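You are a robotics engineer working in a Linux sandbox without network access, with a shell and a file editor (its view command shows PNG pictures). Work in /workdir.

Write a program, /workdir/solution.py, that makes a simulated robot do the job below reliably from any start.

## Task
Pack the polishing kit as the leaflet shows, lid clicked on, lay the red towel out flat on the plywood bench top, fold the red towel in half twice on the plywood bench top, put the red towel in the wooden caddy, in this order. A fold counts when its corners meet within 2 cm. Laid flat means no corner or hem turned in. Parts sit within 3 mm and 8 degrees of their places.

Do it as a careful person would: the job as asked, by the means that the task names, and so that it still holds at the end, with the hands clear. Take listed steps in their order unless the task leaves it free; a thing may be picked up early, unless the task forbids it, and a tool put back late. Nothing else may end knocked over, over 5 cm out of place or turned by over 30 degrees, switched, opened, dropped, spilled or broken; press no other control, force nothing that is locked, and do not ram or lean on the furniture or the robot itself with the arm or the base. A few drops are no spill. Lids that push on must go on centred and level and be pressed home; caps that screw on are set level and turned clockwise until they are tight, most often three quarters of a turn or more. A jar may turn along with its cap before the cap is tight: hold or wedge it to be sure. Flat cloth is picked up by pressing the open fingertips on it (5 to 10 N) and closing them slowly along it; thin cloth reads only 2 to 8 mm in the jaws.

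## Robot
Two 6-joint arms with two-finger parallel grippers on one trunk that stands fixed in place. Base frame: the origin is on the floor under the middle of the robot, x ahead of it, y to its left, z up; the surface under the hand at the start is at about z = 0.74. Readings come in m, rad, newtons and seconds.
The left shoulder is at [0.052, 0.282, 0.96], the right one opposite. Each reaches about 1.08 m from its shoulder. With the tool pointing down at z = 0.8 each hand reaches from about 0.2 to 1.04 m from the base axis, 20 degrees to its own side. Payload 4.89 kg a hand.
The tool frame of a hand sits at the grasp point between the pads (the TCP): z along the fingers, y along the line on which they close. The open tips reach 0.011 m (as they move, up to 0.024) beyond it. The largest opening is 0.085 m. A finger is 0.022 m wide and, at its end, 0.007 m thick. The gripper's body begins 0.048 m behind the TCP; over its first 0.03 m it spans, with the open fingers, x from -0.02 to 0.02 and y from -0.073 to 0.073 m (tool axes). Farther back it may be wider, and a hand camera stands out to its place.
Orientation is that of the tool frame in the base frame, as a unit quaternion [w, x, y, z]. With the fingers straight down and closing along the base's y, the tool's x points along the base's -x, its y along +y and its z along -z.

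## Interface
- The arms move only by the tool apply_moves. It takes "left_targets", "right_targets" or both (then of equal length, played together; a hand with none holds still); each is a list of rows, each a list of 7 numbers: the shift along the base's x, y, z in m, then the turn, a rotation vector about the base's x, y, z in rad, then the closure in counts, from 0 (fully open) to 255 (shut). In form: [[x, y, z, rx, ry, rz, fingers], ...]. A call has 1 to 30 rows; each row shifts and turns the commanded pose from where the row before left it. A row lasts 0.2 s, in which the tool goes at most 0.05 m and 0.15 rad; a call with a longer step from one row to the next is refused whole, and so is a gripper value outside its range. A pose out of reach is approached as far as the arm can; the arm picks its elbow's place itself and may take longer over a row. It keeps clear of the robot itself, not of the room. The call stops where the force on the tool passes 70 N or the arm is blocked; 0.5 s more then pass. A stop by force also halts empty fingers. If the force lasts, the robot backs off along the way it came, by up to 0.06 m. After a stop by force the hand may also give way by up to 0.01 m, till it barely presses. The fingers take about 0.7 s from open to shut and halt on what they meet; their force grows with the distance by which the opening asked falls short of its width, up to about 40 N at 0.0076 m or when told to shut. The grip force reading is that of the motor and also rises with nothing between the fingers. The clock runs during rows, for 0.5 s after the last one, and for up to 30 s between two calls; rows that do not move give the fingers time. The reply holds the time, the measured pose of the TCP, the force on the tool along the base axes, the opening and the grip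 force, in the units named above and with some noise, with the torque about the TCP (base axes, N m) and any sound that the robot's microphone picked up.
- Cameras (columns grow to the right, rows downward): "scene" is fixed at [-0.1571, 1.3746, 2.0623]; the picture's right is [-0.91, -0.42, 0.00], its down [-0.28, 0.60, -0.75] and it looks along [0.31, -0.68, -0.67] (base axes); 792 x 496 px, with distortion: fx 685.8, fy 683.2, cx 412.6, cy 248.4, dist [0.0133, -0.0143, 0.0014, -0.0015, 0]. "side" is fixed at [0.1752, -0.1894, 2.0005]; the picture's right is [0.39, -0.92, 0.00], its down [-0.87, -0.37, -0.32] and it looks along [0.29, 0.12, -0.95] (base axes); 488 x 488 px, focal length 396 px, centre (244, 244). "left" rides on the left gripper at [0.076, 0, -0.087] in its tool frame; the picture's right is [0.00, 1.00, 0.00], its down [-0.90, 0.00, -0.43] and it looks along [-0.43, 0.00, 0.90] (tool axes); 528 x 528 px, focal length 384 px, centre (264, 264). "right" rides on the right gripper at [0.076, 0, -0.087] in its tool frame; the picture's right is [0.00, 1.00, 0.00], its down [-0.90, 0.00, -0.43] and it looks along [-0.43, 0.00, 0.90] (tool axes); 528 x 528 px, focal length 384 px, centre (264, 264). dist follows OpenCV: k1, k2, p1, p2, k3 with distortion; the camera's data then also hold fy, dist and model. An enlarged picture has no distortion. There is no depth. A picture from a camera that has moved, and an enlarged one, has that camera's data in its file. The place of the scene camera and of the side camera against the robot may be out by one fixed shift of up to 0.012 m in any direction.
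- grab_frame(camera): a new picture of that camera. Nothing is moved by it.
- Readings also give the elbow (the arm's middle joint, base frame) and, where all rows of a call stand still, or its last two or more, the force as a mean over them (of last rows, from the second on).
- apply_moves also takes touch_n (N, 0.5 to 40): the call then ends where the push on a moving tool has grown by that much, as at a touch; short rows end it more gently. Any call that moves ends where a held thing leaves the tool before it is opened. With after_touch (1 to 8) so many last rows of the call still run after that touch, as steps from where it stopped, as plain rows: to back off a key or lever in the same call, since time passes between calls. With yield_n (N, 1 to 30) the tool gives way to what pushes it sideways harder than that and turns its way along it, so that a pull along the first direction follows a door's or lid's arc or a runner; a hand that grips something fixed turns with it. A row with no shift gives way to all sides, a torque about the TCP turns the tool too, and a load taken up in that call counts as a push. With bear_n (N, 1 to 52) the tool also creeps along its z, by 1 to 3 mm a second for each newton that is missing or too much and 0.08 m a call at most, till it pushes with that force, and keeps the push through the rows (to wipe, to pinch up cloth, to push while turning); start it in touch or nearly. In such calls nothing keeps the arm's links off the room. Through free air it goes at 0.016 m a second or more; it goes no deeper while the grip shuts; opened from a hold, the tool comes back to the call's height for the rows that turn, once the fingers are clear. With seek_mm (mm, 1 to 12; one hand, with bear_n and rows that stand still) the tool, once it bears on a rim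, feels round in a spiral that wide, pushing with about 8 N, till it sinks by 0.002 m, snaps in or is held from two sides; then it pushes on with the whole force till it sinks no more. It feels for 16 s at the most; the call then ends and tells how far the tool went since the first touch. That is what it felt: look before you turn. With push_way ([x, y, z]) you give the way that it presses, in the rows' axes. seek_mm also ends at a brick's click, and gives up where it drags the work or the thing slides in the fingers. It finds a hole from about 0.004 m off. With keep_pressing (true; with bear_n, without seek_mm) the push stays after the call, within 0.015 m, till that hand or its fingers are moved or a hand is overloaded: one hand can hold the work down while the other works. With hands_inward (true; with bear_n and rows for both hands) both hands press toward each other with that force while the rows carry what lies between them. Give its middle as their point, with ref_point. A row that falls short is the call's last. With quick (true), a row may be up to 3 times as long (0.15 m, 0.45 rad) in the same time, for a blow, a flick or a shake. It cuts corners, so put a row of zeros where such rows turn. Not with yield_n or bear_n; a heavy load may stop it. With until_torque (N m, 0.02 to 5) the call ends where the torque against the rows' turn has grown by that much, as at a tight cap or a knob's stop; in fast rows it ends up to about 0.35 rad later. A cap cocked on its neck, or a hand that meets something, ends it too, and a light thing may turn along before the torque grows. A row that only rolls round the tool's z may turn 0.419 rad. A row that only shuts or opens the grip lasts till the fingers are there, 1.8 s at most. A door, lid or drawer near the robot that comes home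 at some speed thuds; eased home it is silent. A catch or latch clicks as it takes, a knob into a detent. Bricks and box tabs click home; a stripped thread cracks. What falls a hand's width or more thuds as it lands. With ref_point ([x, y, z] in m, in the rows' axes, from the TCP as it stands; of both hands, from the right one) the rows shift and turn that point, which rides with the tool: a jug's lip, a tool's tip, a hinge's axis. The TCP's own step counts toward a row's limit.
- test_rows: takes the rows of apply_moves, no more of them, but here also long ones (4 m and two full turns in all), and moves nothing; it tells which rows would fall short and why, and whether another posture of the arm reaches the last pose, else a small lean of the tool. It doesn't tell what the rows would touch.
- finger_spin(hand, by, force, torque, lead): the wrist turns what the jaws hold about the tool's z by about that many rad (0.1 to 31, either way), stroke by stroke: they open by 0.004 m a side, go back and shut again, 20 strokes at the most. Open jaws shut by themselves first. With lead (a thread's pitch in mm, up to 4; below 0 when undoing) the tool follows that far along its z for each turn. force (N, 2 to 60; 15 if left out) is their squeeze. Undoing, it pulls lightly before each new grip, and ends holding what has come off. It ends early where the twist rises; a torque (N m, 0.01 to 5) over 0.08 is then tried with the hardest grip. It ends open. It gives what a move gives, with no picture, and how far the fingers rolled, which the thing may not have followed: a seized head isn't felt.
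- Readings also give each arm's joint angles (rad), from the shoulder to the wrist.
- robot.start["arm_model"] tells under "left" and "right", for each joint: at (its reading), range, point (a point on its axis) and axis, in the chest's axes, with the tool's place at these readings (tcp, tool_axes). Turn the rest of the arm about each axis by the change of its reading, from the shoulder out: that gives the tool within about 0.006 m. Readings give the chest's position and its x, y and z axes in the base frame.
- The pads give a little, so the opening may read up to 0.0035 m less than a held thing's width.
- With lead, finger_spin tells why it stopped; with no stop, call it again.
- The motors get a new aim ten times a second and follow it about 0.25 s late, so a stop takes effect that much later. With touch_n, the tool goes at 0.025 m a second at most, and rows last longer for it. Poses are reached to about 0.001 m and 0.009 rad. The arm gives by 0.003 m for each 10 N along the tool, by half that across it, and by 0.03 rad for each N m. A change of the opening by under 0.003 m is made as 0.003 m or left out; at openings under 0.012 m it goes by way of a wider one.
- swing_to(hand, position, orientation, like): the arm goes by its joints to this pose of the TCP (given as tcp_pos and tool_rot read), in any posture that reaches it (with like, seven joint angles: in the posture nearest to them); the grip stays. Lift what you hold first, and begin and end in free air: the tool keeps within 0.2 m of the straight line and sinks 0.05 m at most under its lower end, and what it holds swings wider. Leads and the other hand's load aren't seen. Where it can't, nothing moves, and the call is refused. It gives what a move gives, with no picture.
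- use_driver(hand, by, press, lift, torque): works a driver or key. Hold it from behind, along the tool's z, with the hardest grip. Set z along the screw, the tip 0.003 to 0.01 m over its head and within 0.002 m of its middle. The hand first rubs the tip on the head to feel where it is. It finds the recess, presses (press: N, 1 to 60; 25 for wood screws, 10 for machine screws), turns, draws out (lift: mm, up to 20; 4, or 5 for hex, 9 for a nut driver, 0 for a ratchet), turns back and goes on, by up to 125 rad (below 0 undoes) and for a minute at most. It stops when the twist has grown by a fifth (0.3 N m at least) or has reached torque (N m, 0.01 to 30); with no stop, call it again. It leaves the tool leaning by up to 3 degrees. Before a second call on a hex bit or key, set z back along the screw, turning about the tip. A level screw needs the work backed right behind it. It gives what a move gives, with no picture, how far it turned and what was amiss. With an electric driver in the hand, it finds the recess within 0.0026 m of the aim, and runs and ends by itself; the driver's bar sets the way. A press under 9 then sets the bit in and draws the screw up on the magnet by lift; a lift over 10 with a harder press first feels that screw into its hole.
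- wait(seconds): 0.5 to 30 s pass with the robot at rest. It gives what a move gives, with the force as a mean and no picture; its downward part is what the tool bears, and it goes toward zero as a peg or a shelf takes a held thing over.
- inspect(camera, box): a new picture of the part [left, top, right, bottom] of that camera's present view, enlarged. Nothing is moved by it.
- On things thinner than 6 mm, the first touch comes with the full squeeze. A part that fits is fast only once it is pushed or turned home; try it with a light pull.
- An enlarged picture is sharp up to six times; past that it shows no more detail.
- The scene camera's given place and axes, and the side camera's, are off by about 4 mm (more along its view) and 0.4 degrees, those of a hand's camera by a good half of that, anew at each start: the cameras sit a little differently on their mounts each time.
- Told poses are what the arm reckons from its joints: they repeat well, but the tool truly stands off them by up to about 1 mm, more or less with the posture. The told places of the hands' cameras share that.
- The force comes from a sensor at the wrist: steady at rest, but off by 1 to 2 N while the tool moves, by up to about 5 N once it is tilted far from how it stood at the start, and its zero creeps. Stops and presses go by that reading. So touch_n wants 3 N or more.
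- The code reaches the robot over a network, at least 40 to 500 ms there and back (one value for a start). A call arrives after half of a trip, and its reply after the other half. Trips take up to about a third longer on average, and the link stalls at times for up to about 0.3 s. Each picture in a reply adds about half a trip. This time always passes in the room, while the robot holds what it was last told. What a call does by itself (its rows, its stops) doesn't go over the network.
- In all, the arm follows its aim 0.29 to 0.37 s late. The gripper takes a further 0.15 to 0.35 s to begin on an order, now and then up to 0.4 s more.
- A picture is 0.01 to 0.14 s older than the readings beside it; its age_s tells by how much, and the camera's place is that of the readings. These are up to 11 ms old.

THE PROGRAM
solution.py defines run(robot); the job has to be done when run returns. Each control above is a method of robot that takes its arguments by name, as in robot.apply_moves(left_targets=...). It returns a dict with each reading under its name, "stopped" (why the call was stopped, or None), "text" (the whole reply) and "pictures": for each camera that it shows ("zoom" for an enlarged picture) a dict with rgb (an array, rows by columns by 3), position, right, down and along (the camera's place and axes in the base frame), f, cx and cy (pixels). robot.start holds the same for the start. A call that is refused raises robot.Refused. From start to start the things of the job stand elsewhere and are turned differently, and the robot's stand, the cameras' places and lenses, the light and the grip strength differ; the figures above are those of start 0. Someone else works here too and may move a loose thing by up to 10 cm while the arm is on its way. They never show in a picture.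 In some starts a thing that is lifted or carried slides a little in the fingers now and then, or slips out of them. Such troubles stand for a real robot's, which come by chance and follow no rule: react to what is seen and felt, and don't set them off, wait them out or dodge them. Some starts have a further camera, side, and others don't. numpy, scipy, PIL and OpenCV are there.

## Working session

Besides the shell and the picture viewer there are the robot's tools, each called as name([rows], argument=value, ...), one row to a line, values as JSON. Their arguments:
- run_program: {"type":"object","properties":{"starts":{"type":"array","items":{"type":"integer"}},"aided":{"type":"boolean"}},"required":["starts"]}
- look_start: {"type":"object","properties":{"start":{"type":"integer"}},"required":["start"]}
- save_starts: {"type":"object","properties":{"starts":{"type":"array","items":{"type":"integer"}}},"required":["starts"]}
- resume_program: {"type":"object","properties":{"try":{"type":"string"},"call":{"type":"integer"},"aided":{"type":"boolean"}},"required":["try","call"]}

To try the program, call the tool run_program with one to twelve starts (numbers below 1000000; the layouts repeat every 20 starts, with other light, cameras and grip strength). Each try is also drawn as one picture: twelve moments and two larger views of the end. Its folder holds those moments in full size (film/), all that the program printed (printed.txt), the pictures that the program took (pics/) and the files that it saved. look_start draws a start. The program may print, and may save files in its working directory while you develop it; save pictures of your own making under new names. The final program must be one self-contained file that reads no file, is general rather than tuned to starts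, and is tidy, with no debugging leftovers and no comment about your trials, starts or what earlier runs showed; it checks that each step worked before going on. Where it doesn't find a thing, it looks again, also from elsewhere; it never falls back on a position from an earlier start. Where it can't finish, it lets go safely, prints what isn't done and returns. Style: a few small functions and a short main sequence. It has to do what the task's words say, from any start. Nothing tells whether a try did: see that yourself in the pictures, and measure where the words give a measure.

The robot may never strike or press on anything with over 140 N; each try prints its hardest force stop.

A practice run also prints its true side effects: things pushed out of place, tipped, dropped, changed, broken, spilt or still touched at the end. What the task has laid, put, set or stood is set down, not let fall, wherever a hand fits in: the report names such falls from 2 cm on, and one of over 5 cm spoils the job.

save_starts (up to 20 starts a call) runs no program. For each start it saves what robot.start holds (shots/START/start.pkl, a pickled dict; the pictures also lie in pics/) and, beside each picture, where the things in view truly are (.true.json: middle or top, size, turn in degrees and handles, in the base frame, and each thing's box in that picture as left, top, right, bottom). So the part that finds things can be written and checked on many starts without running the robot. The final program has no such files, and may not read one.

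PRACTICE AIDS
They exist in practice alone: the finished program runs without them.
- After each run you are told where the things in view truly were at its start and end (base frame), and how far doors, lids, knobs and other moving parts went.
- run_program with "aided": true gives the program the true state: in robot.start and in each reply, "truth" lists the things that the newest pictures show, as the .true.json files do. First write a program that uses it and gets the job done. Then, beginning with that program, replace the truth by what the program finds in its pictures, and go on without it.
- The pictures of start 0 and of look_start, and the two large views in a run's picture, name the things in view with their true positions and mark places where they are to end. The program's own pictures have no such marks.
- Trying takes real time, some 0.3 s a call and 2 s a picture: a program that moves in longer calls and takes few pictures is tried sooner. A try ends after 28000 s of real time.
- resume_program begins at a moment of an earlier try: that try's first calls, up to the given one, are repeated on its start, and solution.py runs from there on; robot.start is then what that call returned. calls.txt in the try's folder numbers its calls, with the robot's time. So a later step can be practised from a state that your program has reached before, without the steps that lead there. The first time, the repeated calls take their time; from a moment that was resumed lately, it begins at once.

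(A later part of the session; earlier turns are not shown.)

```bash
cd /workdir; cat src/d_towel.py
```

```text
# ---------------------------------------------------------------- seeing the towel

TOWEL = 0.326
DIAGONAL = TOWEL * np.sqrt(2)
PINCH = 0.045


def outline_in(view, height=0.002):
    """The outline of the towel as this picture shows it, in points a millimetre apart, or None."""
    cell, corner = 0.001, np.array([0.2, -0.8])
    mask = np.uint8(view.chart(view.shares["towel"], corner, (1000, 1500), cell, height) > 0.5)
    contours = [contour for contour in cv2.findContours(mask, cv2.RETR_EXTERNAL, cv2.CHAIN_APPROX_NONE)[0]
                if cv2.contourArea(contour) > 5000]
    return corner + cell * max(contours, key=cv2.contourArea)[:, 0, ::-1] if contours else None


def area_of(outline):
    return cv2.contourArea(np.float32(outline))


def box_of(outline):
    """The smallest rectangle round the outline: its middle and its half sides, the longer one first."""
    corners = cv2.boxPoints(cv2.minAreaRect(np.float32(outline))).astype(float)
    return corners.mean(axis=0), *sorted(np.diff(corners[:3], axis=0) / 2, key=np.linalg.norm, reverse=True)


def look_down(job, hand, xy, span):
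    """Bring this hand's camera over the point, high enough to take in a span; the other hand stands back."""
    offset = LENS + max(0.35, 1.45 * span) * np.array([-0.22, 0, 0.975])
    options = [(posed(at(xy), offset, (yaw, lean, 0)), 0.03 * abs(lean - 0.2) + 0.002 * abs(yaw))
               for yaw, lean in product((-0.5, 0, 0.5), LEANS)]
    job.arms.park(OTHER[hand])
    job.arms.travel({hand: job.room.best_pose(hand, options, OPEN)[0]}, 0.15, width=OPEN, rest=2)
    return job.look(hand)


def see_towel(job, hand, near, span):
    """The whole outline of the towel, which is first looked for near this point, and the view of it."""
    for y in (0.2, -0.1, 0.4, 0.1, 0.2):
        view = look_down(job, hand, near, span)
        outline = outline_in(view)
        if outline is not None and in_sight(view, np.c_[outline, [BENCH] * len(outline)]).all():
            return outline, view
        near, span = (job.room.front + 0.2, y) if outline is None else box_of(outline)[0], min(1.25 * span, 0.6)
    raise Trouble("cannot see the whole towel")


@dataclass
class Tip:
    """A point of the outline, the way from it into the cloth, and the angle of the outline there."""
    point: np.ndarray
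    inward: np.ndarray
    angle: float

    @classmethod
    def at(cls, outline, index):
        rays = np.roll(outline, -index, axis=0) - outline[index]
        beyond = np.flatnonzero(np.linalg.norm(rays, axis=1) > 0.045)
        first, second = unit(rays[beyond[0]]), unit(rays[beyond[-1]])
        return cls(outline[index], unit(first + second + 1e-9), np.arccos(np.clip(first @ second, -1, 1)))

    def inset(self, depth):
        return self.point + depth * self.inward


def tips_of(outline):
    """The ends of the outline's longest chord, and the points farthest to either side of it."""
    hull = cv2.convexHull(np.float32(outline), returnPoints=False)[:, 0]
    spans = np.linalg.norm(outline[hull, None] - outline[hull], axis=2)
    ends = hull[list(np.unravel_index(spans.argmax(), spans.shape))]
    aside = outline @ across(outline[ends[1]] - outline[ends[0]])
    return [[Tip.at(outline, index) for index in pair] for pair in (ends, (aside.argmin(), aside.argmax()))]


# ---------------------------------------------------------------- handling the towel

def share_out(points):
    """Which hand takes which of two points."""
    return dict(zip(HANDS, sorted(points, key=lambda point: -point[1] - 0.3 * point[0])))


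def tip_pose(point, angles):
    """The pose that has the lower edge of the shut fingertips at this point."""
    return posed(point + 0.011 * abs(np.sin(angles[1])) * UP, (0, 0, tip_reach(0.0)), angles)


def gap_between(left, right):
    """The room between the two hands and wrists at these poses."""
    first, second = [np.r_[hand_balls(pose, PINCH), arm_balls(hand, pose)[1]] for hand, pose in zip(HANDS, (left, right))]
    return (np.linalg.norm(first[:, None, :3] - second[:, :3], axis=2) - first[:, None, 3] - second[:, 3]).min()


def rate_routes(room, routes, turns=(-np.pi, 0, np.pi)):
    """Ways (worth, poses by hand) of following routes of (fingertip point, yaw), with the hands turned and leaning."""
    options = []
    for hand, route in routes.items():
        plans = [[tip_pose(point, (yaw + turn, lean, 0)) for point, yaw in route] for turn, lean in product(turns, LEANS)]
        rated = [(min(0.02, *(room.clearance(hand, pose, 0.03) for pose in poses)) - 0.015 * abs(poses[0][4])
                  - 0.002 * abs(poses[0][3]), poses) for poses in plans if max(abs(pose[3]) for pose in poses) < 2.2]
        options.append(sorted(rated, key=lambda option: -option[0])[:20])
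    for choice in product(*options):
        ratings, paths = zip(*choice)
        yield sum(ratings) + min(0.05, *map(gap_between, *paths)) - 0.05, dict(zip(routes, paths))


def plan_routes(job, routes, **options):
    """The best poses for these routes that the arms can follow."""
    refused = []
    for worth, plan in sorted(rate_routes(job.room, routes, **options), key=lambda way: -way[0]):
        angles = np.array([poses[0][3:] for poses in plan.values()])
        if worth > -0.04 and all(np.abs(angles - other).max() > 0.15 for other in refused):
            if job.arms.reaches({hand: [shifted(poses[0], 0.12 * UP), *poses] for hand, poses in plan.items()}):
                if refused or worth < -0.005: note("plan", float(worth), len(refused))  #D
                return plan
            refused.append(angles)
    raise Trouble("the towel lies out of reach")


def jaw_yaw(closing):
    """The yaw, within a quarter turn of zero, at which the jaws close along this direction."""
    return bearing(closing) % np.pi - np.pi / 2


def press_on(job, poses, width, force):
    """Set the fingertips on the cloth at these poses."""
    arms = job.arms
    arms.travel({hand: shifted(pose, 0.05 * UP) for hand, pose in poses.items()}, 0.12, width=width, rest=1)
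    arms.lead({hand: [shifted(pose, 0.006 * UP)] for hand, pose in poses.items()}, step=0.02)
    arms.jaws(list(poses), width, rows=6, bear_n=force, push_way=[0, 0, -1])


def drag(job, plan, width, force):
    """Slide the cloth under the fingertips from the first poses of the plan to the second."""
    arms = job.arms
    press_on(job, {hand: poses[0] for hand, poses in plan.items()}, width, force)
    arms.move({hand: [np.r_[poses[1][:2], arms.pose(hand)[2], poses[1][3:]]] for hand, poses in plan.items()},
              step=0.009, bear_n=force, push_way=[0, 0, -1])
    for _ in range(2):
        if arms.raise_by(list(plan), 0.04, step=0.02):
            break


def pinch(job, poses, width):
    """Gather the cloth between the fingertips at these poses; a hand that stays empty opens wider."""
    arms, empty, force = job.arms, list(poses), 7
    for wider in (0, 0.008, 0.016, 0.004):
        press_on(job, {hand: poses[hand] for hand in empty}, width + wider, force)
        for _ in range(3):
            arms.asked.update({hand: min(OPEN, max(0.0, arms.width(hand))) for hand in empty})
            if arms.jaws(empty, 0.0, rows=9, bear_n=force, push_way=[0, 0, -1]):
                break
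        empty = [hand for hand in empty if arms.width(hand) < 0.0006]
        if not empty:
            return
    raise Trouble("the towel does not come between the fingers")


def release(job, width=0.04):
    """Open both hands and lift them off the cloth."""
    job.arms.jaws(HANDS, width, rows=4)
    job.arms.move({hand: [shifted(job.arms.pose(hand), height * UP) for height in (0.01, 0.02, 0.05)] for hand in HANDS},
                  step=0.02)


def homeward(room, spots, length):
    """Where two opposite corners go, this far apart, for the towel to lie square at its folding place."""
    chord = spots[LEFT] - spots[RIGHT]
    reach = length / 2 * unit(np.copysign(1, chord))
    return {hand: room.home() + SIDE[hand] * reach for hand in HANDS}


def tent(job, ends):
    """Lift the towel by two opposite corners, so that the other two fall out, and set it down again."""
    spots = share_out([tip.inset(0.035) for tip in ends])
    goals = homeward(job.room, spots, np.linalg.norm(spots[LEFT] - spots[RIGHT]))
    first, last = [jaw_yaw(across(places[LEFT] - places[RIGHT])) for places in (spots, goals)]
    last += np.pi * round((first - last) / np.pi)
    plan = plan_routes(job, {hand: [(at(spots[hand]), first), (at(spots[hand], 0.01), first)]
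                             + [(at(goals[hand], height), last) for height in (0.01, 0.14, 0.005)] for hand in HANDS})
    pinch(job, {hand: poses[0] for hand, poses in plan.items()}, 0.04)
    for stage in (slice(1, 3), slice(3, 4), slice(4, 5)):
        job.arms.move({hand: poses[stage] for hand, poses in plan.items()}, step=0.015)
    release(job)


def smooth(job, tips, force):
    """Draw two opposite corners apart under the fingertips."""
    spots = share_out([tip.inset(0.03) for tip in tips])
    goals = homeward(job.room, spots, DIAGONAL - 0.06)
    routes = {hand: [(at(spots[hand]), 0), (at(goals[hand]), 0)] for hand in HANDS}
    drag(job, plan_routes(job, routes, turns=np.arange(-1.6, 1.7, 0.4)), 0.0, force)


def spread(job):
    """Open the towel out and smooth it until it lies as a full square."""
    middle, lifted = (job.room.front + 0.21, 0.2), False
    for done in range(10):
        outline, _ = see_towel(job, LEFT, middle, DIAGONAL)
        (ends, sides), middle = tips_of(outline), box_of(outline)[0]
        sharp = max(tip.angle for tip in sides) < 1.85
        stretched = np.linalg.norm(ends[1].point - ends[0].point) > DIAGONAL - 0.025
        tw('spread', outline)  #D
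        if sharp and area_of(outline) > 0.945 * TOWEL ** 2:
            return
        unfolded, lifted = sharp or lifted, stretched and not (sharp or lifted)
        if lifted:
            tent(job, ends)
        else:
            smooth(job, sides if unfolded else ends, 4 if done < 4 else 8)
    raise Trouble("the towel does not lie flat")
```

```bash
cd /workdir; cat src/e_fold.py src/f_main.py
```

```text
# ---------------------------------------------------------------- folding

OVERHANG = 0.021                            # much more, and the hem hangs down
TILTS = (1.0, 0.9, 0.8, 0.7, 0.6, 0.5)
# the lower fingertip's distance from the bench's edge, its height, and the opening, as the jaws shut on a hem
CLOSING = [(0.011, -0.013, 0.06), (0.005, 0.004, 0.03), (0.004, 0.004, 0.012), (0.004, 0.004, 0)]
LAYER = 0.0012                              # what one layer of cloth reads in the jaws


def corners_of(outline):
    """The corners of a four-sided outline that lies about square to the bench: [near, far][right, left]."""
    middle, *halves = box_of(outline)
    ahead, aside = sorted(halves, key=lambda half: -abs(unit(half)[0]))
    axes = np.array([ahead * np.sign(ahead[0]), aside * np.sign(aside[1])])
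    local = (outline - middle) @ np.linalg.inv(axes)
    sides = [[np.polyfit(*local[(sign * local[:, axis] > 0.6) & (abs(local[:, 1 - axis]) < 0.8)][:, [1 - axis, axis]].T, 1)
              for sign in (-1, 1)] for axis in (0, 1)]
    return middle + np.array([[np.linalg.solve([[1, -end[0]], [-side[0], 1]], [end[1], side[1]])
                               for side in sides[1]] for end in sides[0]]) @ axes


def find_front(view, outline, guess):
    """The x of the bench's near edge on both sides of the towel."""
    cell, corner = 0.0005, np.array([guess - 0.03, outline[:, 1].min() - 0.05])
    size = (120, int((np.ptp(outline[:, 1]) + 0.1) / cell))
    warmth = view.chart(view.tint[..., 1] + view.tint[..., 2], corner, size, cell)
    profile = np.median(np.c_[warmth[:, :80], warmth[:, -80:]], axis=1)
    return corner[0] + cell * ndimage.gaussian_filter1d(np.exp(profile), 2, order=1).argmax()


def tilted(point, yaw, lean, tilt, width=0.0):
    """The pose with the fingertips about this point and the hand then tipped to point forward."""
    turn = Rotation.from_rotvec([0, -tilt, 0]) * Rotation.from_euler("ZY", (yaw, lean))
    return posed(point, (0, 0, tip_reach(width)), turn.as_euler("ZYX"))


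def see_folded(job, folds):
    """The corners of the towel, which must lie as the neat rectangle that so many folds give."""
    size = TOWEL / np.array([(1, 1), (1, 2), (2, 2)][folds])
    outline, view = see_towel(job, RIGHT, job.room.home() - 0.02 * AHEAD, size[0] + 0.06)
    tw('FOLDS %d' % folds, outline)  #D
    sides = 2 * np.linalg.norm(box_of(outline)[1:], axis=1)
    if np.abs(sides - size).max() > 0.025 or area_of(outline) < 0.88 * sides.prod():
        raise Trouble("the towel does not lie neatly")
    if not folds:
        job.room.front = find_front(view, outline, job.room.front)
        note('front', np.array([job.room.front - job.true_front]))  #D
    return corners_of(outline)


def shove(job, spot, goal, turn):
    """Slide and turn the towel under the open fingertips of the right hand."""
    drag(job, {RIGHT: [posed(at(xy, 0.004), (0, 0, tip_reach(OPEN)), (yaw, 0, 0))
                       for xy, yaw in [(spot, -turn / 2), (goal, turn / 2)]]}, OPEN, 8)


def slide_out(job, corners, length):
    """Slide the towel until its near side stands out over the bench's edge; give its corners.

    That side droops, so its place is reckoned from the far one. The cloth is always drawn, never pushed.
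    """
    goal = np.array([job.room.front - OVERHANG + 0.003 * job.room.setbacks + length, job.room.home()[1]])
    for _ in range(4):
        near, far = corners
        if (np.abs(far.mean(axis=0) - goal) < (0.003, 0.015)).all() and np.ptp(far[:, 0]) < 0.006:
            return corners
        side = unit(far[1] - far[0])
        inward = far[:, 0].mean() > goal[0]
        back = length - 0.065 if inward else 0.06
        shove(job, far.mean(axis=0) + back * across(side), goal - (back + 0.002 * inward) * AHEAD, np.arcsin(side[0]))
        outline, _ = see_towel(job, RIGHT, goal - length / 2 * AHEAD, length + 0.03)
        corners = corners_of(outline)
        tw('slid', outline); note('overhang', job.room.front + length - corners[1, :, 0], 'true', (job.true_front - np.sort(true_corners()[:, 0])).clip(-0.1))  #D
    raise Trouble("the towel does not slide to the bench's edge")


def scoop(room, y, angles, tilt):
    """Poses that bring one finger under the hem that stands out at this y, and then raise it between the jaws."""
    low = max(0.016 - OPEN * np.sin(tilt), -0.04)
    stations = [(0, 0.07, OPEN, 0), (0.033, 0.03, OPEN, tilt), (0.033, low, OPEN, tilt), (0.005, low, OPEN, tilt),
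                *[(*station, tilt) for station in CLOSING]]
    return [tilted(at((room.front - back + width / 2 * np.cos(tip), y), height + width / 2 * np.sin(tip)), *angles, tip, width)
            for back, height, width, tip in stations]


def take_hem(job, paths, layers):
    """Scoop up the hem and grip it by its faces."""
    arms = job.arms
    arms.travel({hand: poses[0] for hand, poses in paths.items()}, 0.1, width=OPEN)
    arms.lead({hand: poses[1:4] for hand, poses in paths.items()}, step=0.015, rest=1)
    for stage, (_, _, width) in enumerate(CLOSING, 4):
        for _ in range(3):
            if arms.move({hand: [poses[stage]] for hand, poses in paths.items()}, step=0.006, width=width):
                break
    rel('shut', job)  #D
    if not all(0.5 * layers * LAYER < arms.width(hand) < layers * LAYER + 0.0025 for hand in paths):
        arms.jaws(list(paths), 0.03, rows=2)
        arms.move({hand: poses[1::-1] for hand, poses in paths.items()}, step=0.012)
        raise Trouble("the hem does not lie flat between the fingers")


def arc(start, goal, angles, tilt, back):
    """Poses that carry the hem, which is held at the start, over to the goal; the hand tips from `tilt` to `back`."""
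    held = TOWEL - np.linalg.norm(goal - start)
    drawn = 0.015 * (1 - tilt)              # a steep hand draws the cloth in as it shuts
    way, top = goal - (held + drawn - 0.003) * AHEAD - start, TOWEL / 2 - held - 0.024
    return [tilted(at(start + share * way, 0.014 + height * top), *angles, tip) for share, height, tip in
            [(0.02, 0.1, tilt), (0.4, 0.92, 0.2), (0.5, 1, 0), (0.6, 0.92, 0), (0.82, 0.42, back), (0.96, 0.1, back), (1, 0, back)]]


def plan_fold(job, corners):
    """For each hand, the poses that take up its near corner and those that lay it on the far one."""
    room, (near, far) = job.room, corners
    apart = near[1, 1] - near[0, 1] - 0.04
    starts = {hand: np.array([room.front - 0.004, near[:, 1].mean() + SIDE[hand] * apart / 2]) for hand in HANDS}
    goals = {hand: far.mean(axis=0) + SIDE[hand] * apart / 2 * unit(far[1] - far[0]) for hand in HANDS}
    wide = apart > 0.2
    for back, tilt, leans in product((-0.3, 0), TILTS, [(0, 0), (0.3, 0)] if wide else [(-0.3, -0.3), (-0.1, -0.5)]):
        angles = {hand: (-SIDE[hand] * np.pi / 2, lean) for hand, lean in zip(HANDS, leans)}
        taking = {hand: scoop(room, starts[hand][1], angles[hand], tilt) for hand in HANDS}
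        laying = {hand: arc(starts[hand], goals[hand], angles[hand], tilt, back) for hand in HANDS}
        if (min(room.clearance(hand, pose, 0.02) for hand in HANDS for pose in laying[hand]) > 0
                and job.arms.reaches({hand: taking[hand] + laying[hand] for hand in HANDS})):
            note('fold', back, tilt, leans)  #D
            return taking, laying
    raise Trouble("the towel lies out of reach")


def fold(job, folds):
    """Carry the near side of the towel, which has so many folds as yet, over onto the far one."""
    taking, laying = plan_fold(job, slide_out(job, see_folded(job, folds), TOWEL))
    job.arms.park(RIGHT)
    mark(job)  #D
    take_hem(job, taking, 2 ** folds)
    job.arms.lead(laying, step=0.012, rest=1)
    rel('down', job)  #D
    sweep_off(job, HANDS, AHEAD)
    job.arms.move({hand: [shifted(job.arms.pose(hand), [0, 0.06 * SIDE[hand], 0.05])] for hand in HANDS})
    job.arms.park(*HANDS)


def turn_towel(job, folds, angle):
    """Turn the folded towel on the bench."""
    shove(job, see_folded(job, folds).mean(axis=(0, 1)), job.room.home(), angle)


def sweep_off(job, hands, way):
    """Let go of a hem, moving on so that it falls forward."""
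    arms = job.arms
    arms.jaws(hands, 0.014, rows=2)
    arms.move({hand: [shifted(arms.pose(hand), np.r_[0.013 * way, 0.013])] for hand in hands}, step=0.006, width=0.04)
    arms.move({hand: [shifted(arms.pose(hand), np.r_[0.01 * way, 0.04])] for hand in hands}, step=0.01)


# ---------------------------------------------------------------- stowing

SLING = 0.143                               # how far the folded towel hangs below the fingertips
OFF_CENTRE = 0.016                          # it is held this much nearer to its four corners


def plan_laying(job):
    """The right hand's yaw and lean for taking the folded towel, its poses for laying it, and their direction."""
    room, options = job.room, []
    tray = from_caddy(room.caddy, TRAY)
    for quarter, lean, sense in product(range(-4, 5), LEANS, (-1, 1)):
        yaw = room.caddy[2] + quarter * np.pi / 2
        way = sense * across(heading(yaw))
        if abs(yaw) < 2.2 and way @ across(heading(room.caddy[2])) < 0.5:
            middle = tray - sense * OFF_CENTRE * heading(yaw)
            poses = [posed(at(middle + ahead * way, TRAY_FLOOR + height), (0, 0, tip_reach(0.0)), (yaw, lean, 0))
                     for ahead, height in [(-0.109, SLING + 0.04), (-0.094, SLING + 0.003), (-0.069, SLING - 0.008),
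                                           (-0.044, SLING - 0.03), (0.016, 0.055), (0.056, 0.014)]]
            worth = (min(0.015, *(room.clearance(RIGHT, pose, 0.03) for pose in poses))
                     - 0.03 * abs(lean) - 0.002 * abs(yaw - sense * np.pi / 2))
            options.append((worth, (sense * np.pi / 2, lean), poses, way))
    for worth, angles, poses, way in sorted(options, key=lambda option: -option[0])[:8]:
        if job.arms.reaches({RIGHT: [shifted(poses[0], 0.07 * UP), *poses]}):
            note('stow', float(worth), way, poses[-1][3:])  #D
            return angles, poses, way
    raise Trouble("the caddy's tray is out of reach")


def stow(job):
    """Take the folded towel by its open side, which lies near, and lay it in the caddy's tray."""
    arms, room = job.arms, job.room
    near, _ = slide_out(job, see_folded(job, 2), TOWEL / 2 - 0.002)
    mark(job)  #D
    survey(job)
    angles, laying, way = plan_laying(job)
    spot = np.array([room.front - 0.004, near[:, 1].mean() - OFF_CENTRE])
    tilt = next((tilt for tilt in TILTS if arms.reaches({RIGHT: scoop(room, spot[1], angles, tilt)})), TILTS[-1])
    take_hem(job, {RIGHT: scoop(room, spot[1], angles, tilt)}, 4)
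    arms.lead({RIGHT: [tilted(at(spot + ahead * AHEAD, height), *angles, tip) for ahead, height, tip in
                       [(0.005, 0.025, tilt), (0.08, 0.12, 0.2), (0.12, SLING + 0.03, 0), (0.12, SLING + 0.11, 0)]]}, step=0.015)
    rel('hang %.1f' % tilt, job)  #D
    arms.lead({RIGHT: [shifted(laying[0], 0.07 * UP), laying[0]]}, step=0.02, rest=4)
    snap(job)  #D
    arms.lead({RIGHT: laying[1:]}, step=0.012)
    sweep_off(job, [RIGHT], way)


def check_tray(job):
    """Make sure that the towel lies folded within the tray."""
    outline = outline_in(look_down(job, RIGHT, from_caddy(job.room.caddy, TRAY), 0.26), 0.008)
    tw('TRAY', outline); note(to_caddy(job.room.caddy, true_corners()[:, :2].mean(axis=0)))  #D
    if outline is None or np.abs(to_caddy(job.room.caddy, outline) - TRAY).max() > 0.12:
        raise Trouble("the towel does not lie within the tray")
    if abs(area_of(outline) / TOWEL ** 2 - 0.26) > 0.03:
        raise Trouble("the towel has not stayed folded")


# ---------------------------------------------------------------- the job

def persist(job, step, *details):
    """Do a step on the towel; after a mishap, let go and begin it again."""
    for job.room.setbacks in range(3):
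        try:
            return step(job, *details)
        except Trouble as trouble:
            if job.room.setbacks == 2:
                raise
            print("Trying again:", trouble)
            clear_hands(job)


def clear_hands(job):
    """Set down what the hands hold of the towel, and take them out of the way."""
    arms = job.arms
    holding = [hand for hand in HANDS if 0.0006 < arms.width(hand) < 0.012 and arms.asked[hand] == 0]
    if holding:
        arms.move({hand: [np.r_[max(arms.pose(hand)[0], job.room.front + 0.05), arms.pose(hand)[1], BENCH + 0.07,
                                arms.pose(hand)[3:]]] for hand in holding}, step=0.012, touch_n=8)
        arms.jaws(holding, 0.04, rows=4)
    arms.park(*HANDS)


def run(robot):
    job = Job(robot)
    begin(job)  #D
    steps = [("pack the kit", lambda: pack_kit(job)),
             ("lay the towel flat", lambda: persist(job, spread)),
             ("fold the towel", lambda: (persist(job, fold, 0), persist(job, turn_towel, 1, np.pi / 2))),
             ("fold it again", lambda: (persist(job, fold, 1), persist(job, turn_towel, 2, np.pi))),
             ("put it in the caddy", lambda: (persist(job, stow), check_tray(job)))]
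    for done, (_, step) in enumerate(steps):
        try:
            step()
        except (Trouble, robot.Refused) as trouble:
            print(f"Stopped: {trouble}. Not done: " + "; ".join(name for name, _ in steps[done:]))
            break
    clear_hands(job)
```

```bash
cd /workdir; cat src/b_vision.py
```

```text
# ---------------------------------------------------------------- seeing

# log(red/green), log(green/blue) and log(green), each less that of the bench top: middle, spread
COLOURS = {
    "wood": ((0.01, 0.0, -0.15), (0.04, 0.07, 0.40)),
    "pale": ((-0.06, -0.09, 0.10), (0.03, 0.05, 0.25)),
    "tray": ((0.21, 0.0, -0.40), (0.06, 0.09, 0.30)),
    "towel": ((0.60, -0.27, -0.65), (0.20, 0.07, 0.45)),
    "yellow": ((0.04, 0.55, 0.0), (0.08, 0.16, 0.30)),
    "grey": ((-0.15, -0.28, 0.15), (0.05, 0.07, 0.35)),
    "black": ((-0.13, -0.28, -1.15), (0.09, 0.12, 0.45)),
    "red": ((0.52, 0.13, -1.00), (0.12, 0.12, 0.30)),
    "brown": ((0.27, 0.16, -1.10), (0.08, 0.12, 0.25)),
    "green": ((-0.33, 0.04, -0.90), (0.14, 0.09, 0.30)),
}


class View:
    """A picture of a hand camera; `mount` is the camera's shift and turn from its told place."""

    def __init__(self, picture, mount=np.zeros(6)):
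        self.picture = picture
        self.remount(mount)
        light = np.log(cv2.GaussianBlur(picture["rgb"].astype(np.float32), (0, 0), 0.7) + 4)
        tint = np.dstack([light[..., 0] - light[..., 1], light[..., 1] - light[..., 2], light[..., 1]])
        wood = (abs(tint[..., 0] - 0.13) < 0.13) & (abs(tint[..., 1] - 0.32) < 0.12) & (tint[..., 2] > 3.9)
        self.tint = tint - (np.median(tint[wood], axis=0) if wood.any() else np.float32([0.13, 0.31, 5.0]))
        odds = {name: (1 + (((self.tint - middle) / spread) ** 2).sum(axis=2) / 8) ** -6
                for name, (middle, spread) in COLOURS.items()}
        total = sum(odds.values())
        self.shares = {name: (odd / total).astype(np.float32) for name, odd in odds.items()}
        lacquer = cv2.GaussianBlur(self.shares["red"], (0, 0), 8) > 0.15    # its gloss and its shade count too
        self.shares["red"] += lacquer * (self.shares["towel"] + self.shares["brown"])
        self.shares["pale"] += self.shares["grey"]

    def remount(self, mount):
        axes = np.array([self.picture[name] for name in ("right", "down", "along")])
        self.place = self.picture["position"] + mount[:3] @ axes
        self.axes = Rotation.from_rotvec(mount[3:]).as_matrix() @ axes
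        self.centre = np.array([self.picture["cx"], self.picture["cy"]]) - 0.5

    def pixel(self, points):
        seen = (points - self.place) @ self.axes.T
        return self.centre + self.picture["f"] * seen[..., :2] / np.maximum(seen[..., 2:], 0.01)

    def point(self, pixel, z):
        """Where the ray of a pixel meets the level z."""
        ray = np.r_[(pixel - self.centre) / self.picture["f"], 1] @ self.axes
        return self.place + ray * (z - self.place[2]) / ray[2]

    def sample(self, image, points):
        where = self.pixel(points).astype(np.float32)
        return cv2.remap(image, where[..., 0], where[..., 1], cv2.INTER_LINEAR)

    def chart(self, image, corner, size, cell, height=0.0):
        """The image laid out on a level grid, rows along x and columns along y."""
        grid = np.moveaxis(np.indices(size), 0, -1) * cell + corner
        return self.sample(image, np.dstack([grid, np.full(size, BENCH + height)]))


def peak(scores, blur=1.0):
    """The highest score and its (row, column), to a fraction of a cell."""
    scores = np.pad(cv2.GaussianBlur(scores, (0, 0), blur), 1, mode="edge")
    row, column = np.array(np.unravel_index(scores[1:-1, 1:-1].argmax(), np.subtract(scores.shape, 2))) + 1
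    lines = scores[row - 1:row + 2, column], scores[row, column - 1:column + 2]
    fine = [(c - a) / (2 * (2 * b - a - c) + 1e-9) for a, b, c in lines]
    return scores[row, column], np.array([row, column]) - 1 + fine


# ---------------------------------------------------------------- the kit

@dataclass(eq=False)
class Part:
    name: str
    profile: list           # (height, radius, colour of the band below), from the foot up
    key: str                # the colour that gives it away
    sure: float             # the match from which on it counts as found
    grip: float             # height of the fingertips over its foot when it is held
    socket: float           # its socket's place along the caddy

    def __post_init__(self):
        self.radius, self.height = self.profile[0][1], self.profile[-1][0]


TIN = Part("wax tin", [(0, .026, None), (.02, .026, "green"), (.03, .026, None), (.03, .0245, None),
                       (.03, 0, "yellow")], "yellow", 0.55, 0.020, -0.0765)
LID = Part("tin lid", [(0, .028, None), (.01, .028, None), (.01, .0275, None), (.01, 0, "grey")],
           "grey", 0.55, 0.002, -0.0765)
BRUSH = Part("brush", [(0, .017, None), (.002, .016, None), (.017, .016, "red"), (.031, .0135, "red"),
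                       (.042, .0155, "red"), (.066, .018, None), (.072, .016, "pale")], "red", 0.4, 0.026, -0.0135)
PHIAL = Part("phial", [(0, .014, None), (.0175, .014, "brown"), (.044, .014, None), (.0495, .014, "brown"),
                       (.058, .0095, "brown"), (.072, .0095, "black")], "black", 0.3, 0.026, 0.0415)
STICK = Part("wax stick", [(0, .011, None), (.05, .011, "yellow")], "yellow", 0.55, 0.026, 0.0895)
KIT = [TIN, LID, BRUSH, PHIAL, STICK]
CHAMFER = 0.00125


def stencils(view, part, foot, axis, sunk):
    """For each colour of the part, weights that favour it where it would show and not round about."""
    side = unit(np.cross(axis, [0.3, 0.5, 0.01]))
    turns = np.linspace(0, 2 * np.pi, 32)
    circle = np.outer(np.cos(turns), side) + np.outer(np.sin(turns), np.cross(axis, side))
    rings = np.array([view.pixel(foot + max(height, sunk) * axis + radius * circle)
                      for height, radius, _ in part.profile])
    rim = int(np.clip(0.25 * np.ptp(rings[0], axis=0).max(), 2, 12))
    corner = np.floor(rings.min(axis=(0, 1))) - rim
    size = np.minimum(rings.max(axis=(0, 1)) - corner + rim + 1, 600).astype(int)
    drawing = np.zeros(size[::-1], np.uint8)
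    colours = [colour or (None if axis[2] > 0.5 else "pale") for _, _, colour in part.profile]
    for band in range(1, len(rings))[::1 if (view.place - foot) @ axis > 0 else -1]:
        hull = cv2.convexHull(np.int32(16 * (rings[band - 1:band + 1] - corner).reshape(-1, 2)))
        cv2.fillConvexPoly(drawing, hull, 1 + colours.index(colours[band]), shift=4)
    shown = {colour: drawing == 1 + colours.index(colour) for colour in colours[1:] if colour}
    trust = dict.fromkeys(shown, 1) | {"pale": 0.25 if axis[2] > 0.5 else 0.6}      # bristles turn grey in the shade
    area = max(sum(trust[colour] * shown[colour].sum() for colour in shown), 0.3 * np.count_nonzero(drawing), 1)
    return corner, size, {
        colour: np.float32((2 * mask - (ndimage.distance_transform_edt(~mask) <= rim)) * trust[colour] / area)
        for colour, mask in shown.items()}


def fit_part(view, part, foot, axis=UP, reach=12, rounds=3, sunk=0.0):
    """Shift the part on its level until it matches the picture best: (score up to 1, foot)."""
    for _ in range(rounds):
        corner, size, weights = stencils(view, part, foot, axis, sunk)
        crop = np.c_[np.eye(2), reach - corner]
        score, shift = peak(sum(
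            cv2.matchTemplate(cv2.warpAffine(view.shares[colour], crop, tuple(size + 2 * reach)), weight, cv2.TM_CCORR)
            for colour, weight in weights.items()))
        middle = foot + axis * part.height / 2
        foot = foot + view.point(view.pixel(middle) + shift[::-1] - reach, middle[2]) - middle
    return score, foot


def fit_lying(view, part, middle, angles=np.arange(0, 6.2, 0.39)):
    """The best match of the part on its side, near this middle and one of these directions: (score, foot, axis)."""
    def lying(angle, middle, reach):
        axis = np.r_[heading(angle), 0]
        score, foot = fit_part(view, part, middle - axis * part.height / 2, axis, reach, rounds=1)
        return score, angle, foot + axis * part.height / 2

    reach = int(0.025 * view.picture["f"] / np.linalg.norm(middle - view.place))
    score, angle, middle = max(lying(angle, middle, reach) for angle in angles)
    for step in (0.13, 0.04):
        score, angle, middle = max(lying(angle + turn * step, middle, 8) for turn in range(-2, 3))
    axis = np.r_[heading(angle), 0]
    return score, middle - axis * part.height / 2, axis


def spots(view, colour, height):
    """The middles of the patches of a colour, taken to lie at this height."""
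    _, _, stats, middles = cv2.connectedComponentsWithStats(np.uint8(view.shares[colour] > 0.5))
    return [view.point(middle, BENCH + height) for middle, stat in zip(middles[1:], stats[1:])
            if 25 < stat[4] < 30000]


def find_caddy(view, packed):
    """The caddy by its brown tray and walls, its dark empty sockets and the tin in it: (score, [x, y, yaw])."""
    cell, corner, size = 0.003, np.array([0.2, -0.9]), (320, 380)
    brown = view.chart(view.shares["tray"], corner, size, cell, BLOCK_TOP)
    dark = view.chart(np.clip(-view.tint[..., 2], 0, 0.8), corner, size, cell, BLOCK_TOP)
    tin = view.chart(view.shares[LID.key if LID in packed else TIN.key], corner, size, cell, SOCKET_FLOOR + TIN.height)
    grid = (np.moveaxis(np.indices((141, 141)), 0, -1) - 70) * cell

    def contrast(chart, inside, outside):
        return cv2.matchTemplate(chart, np.float32(inside / inside.sum() - outside / outside.sum()), cv2.TM_CCORR)

    def match(yaw):
        local = to_caddy(np.array([0, 0, yaw]), grid)
        beyond = (np.abs(local) - CADDY_HALF).max(axis=2)
        block = (local[..., 1] > BLOCK_EDGE) & (beyond < -0.008)
        scores = contrast(brown, (beyond < 0) & ~block, block | (abs(beyond - 0.014) < 0.008))
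        for part in (TIN, BRUSH, PHIAL, STICK):
            rim = np.linalg.norm(local - [part.socket, SOCKET_ROW], axis=2) - part.radius - CHAMFER
            if part not in packed:
                scores += 0.25 * contrast(dark, abs(rim + 0.004) < 0.004, abs(rim - 0.004) < 0.004)
            elif part is TIN:
                scores += 0.35 * contrast(tin, rim < -0.002, abs(rim - 0.008) < 0.006)
        score, where = peak(scores)
        return score, (*(corner + (where + 70) * cell), yaw)

    yaw = max(map(match, np.arange(-np.pi, np.pi, 0.08)))[1][2]
    score, caddy = max(map(match, yaw + np.arange(-0.06, 0.061, 0.01)))
    return score, np.array(caddy)


def caddy_stays(view, caddy):
    """Whether the socket block still shows where it was, with brown wood on both sides."""
    along = np.linspace(-0.105, 0.105, 60)
    agreement = []
    for row, height, brown in [(0.06, TRAY_FLOOR, 1), (0.081, BLOCK_TOP, 0), (0.143, BLOCK_TOP, 0),
                               (0.151, CADDY_TOP, 1)]:
        points = np.c_[from_caddy(caddy, np.c_[along, [row] * 60]), [BENCH + height] * 60]
        shown = (np.abs(view.pixel(points) - [264, 130]) < [255, 125]).all(axis=1)
        share = view.sample(view.shares["tray"] + view.shares["brown"], points[None])[0]
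        agreement += list(np.abs(share - brown)[shown] < 0.5)
    return len(agreement) < 20 or np.mean(agreement) > 0.65


def fit_socket(view, part, guess, reach=0.012):
    """The rim of a part's socket near the guess: (share of the rim that shows, middle)."""
    cell, radius = 0.0002, part.radius + CHAMFER
    half, free = int(radius / cell) + 6, int(reach / cell)
    corner = guess - (half + free) * cell
    chart = view.chart(view.tint[..., 2].copy(), corner, (2 * (half + free) + 1,) * 2, cell, BLOCK_TOP)
    slope = np.dstack(np.gradient(cv2.GaussianBlur(chart, (0, 0), 1.2)))
    slope /= np.linalg.norm(slope, axis=2, keepdims=True) + 0.004
    grid = (np.moveaxis(np.indices((2 * half + 1,) * 2), 0, -1) - half) * cell
    span = np.linalg.norm(grid, axis=2, keepdims=True) + 1e-9
    ring = np.exp(-0.5 * ((span - radius) / 0.0003) ** 2)
    score, where = peak(cv2.matchTemplate(slope, np.float32(ring * grid / span / ring.sum()), cv2.TM_CCORR))
    return score, corner + (where + half) * cell


def find_edges(view, room):
    """Note the bench's near and right edges and the leaflet's foot, as far as they show."""
    cell, corner, size = 0.004, np.array([0.2, -0.9]), (240, 280)
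    seen = view.chart(np.ones(view.tint.shape[:2], np.float32), corner, size, cell) > 0.99
    grey = view.chart(view.shares["grey"] + view.shares["black"], corner, size, cell) > 0.5
    top = ndimage.binary_opening(seen & ~grey, iterations=3)
    pieces, _ = ndimage.label(top)
    top = ndimage.binary_fill_holes(pieces == np.bincount(pieces[top]).argmax())
    near, right = top.argmax(axis=0), top.argmax(axis=1)
    room.front = corner[0] + cell * (2 + np.percentile(near[top.any(axis=0)], 40))
    first = int((room.front - corner[0]) / cell)
    room.wall = corner[1] + cell * (2 + np.percentile(right[first + 5:first + 50], 60))
    paper = view.chart(view.shares["grey"], corner, size, cell)[first + 80:first + 135, 100:200] > 0.5
    rows = np.flatnonzero(paper.mean(axis=1) > 0.25)
    room.leaflet = corner[0] + cell * (first + 80 + (rows[0] if len(rows) else 35))


def calibrate(sightings):
    """The camera mounting that brings together the sightings (view, pixel, z) of one point."""
    def errors(guess):
        misses = [guess[:6] / [0.0025, 0.0025, 0.003, 0.004, 0.004, 0.004]]
        for view, pixel, z in sightings:
            view.remount(guess[:6])
            point = view.point(pixel, z)
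            misses.append((point[:2] - guess[6:]) / (0.003 * np.linalg.norm(point - view.place)))
        return np.concatenate(misses)

    view, pixel, z = sightings[-1]
    return least_squares(errors, np.r_[np.zeros(6), view.point(pixel, z)[:2]], x_scale=0.001).x[:6]
```

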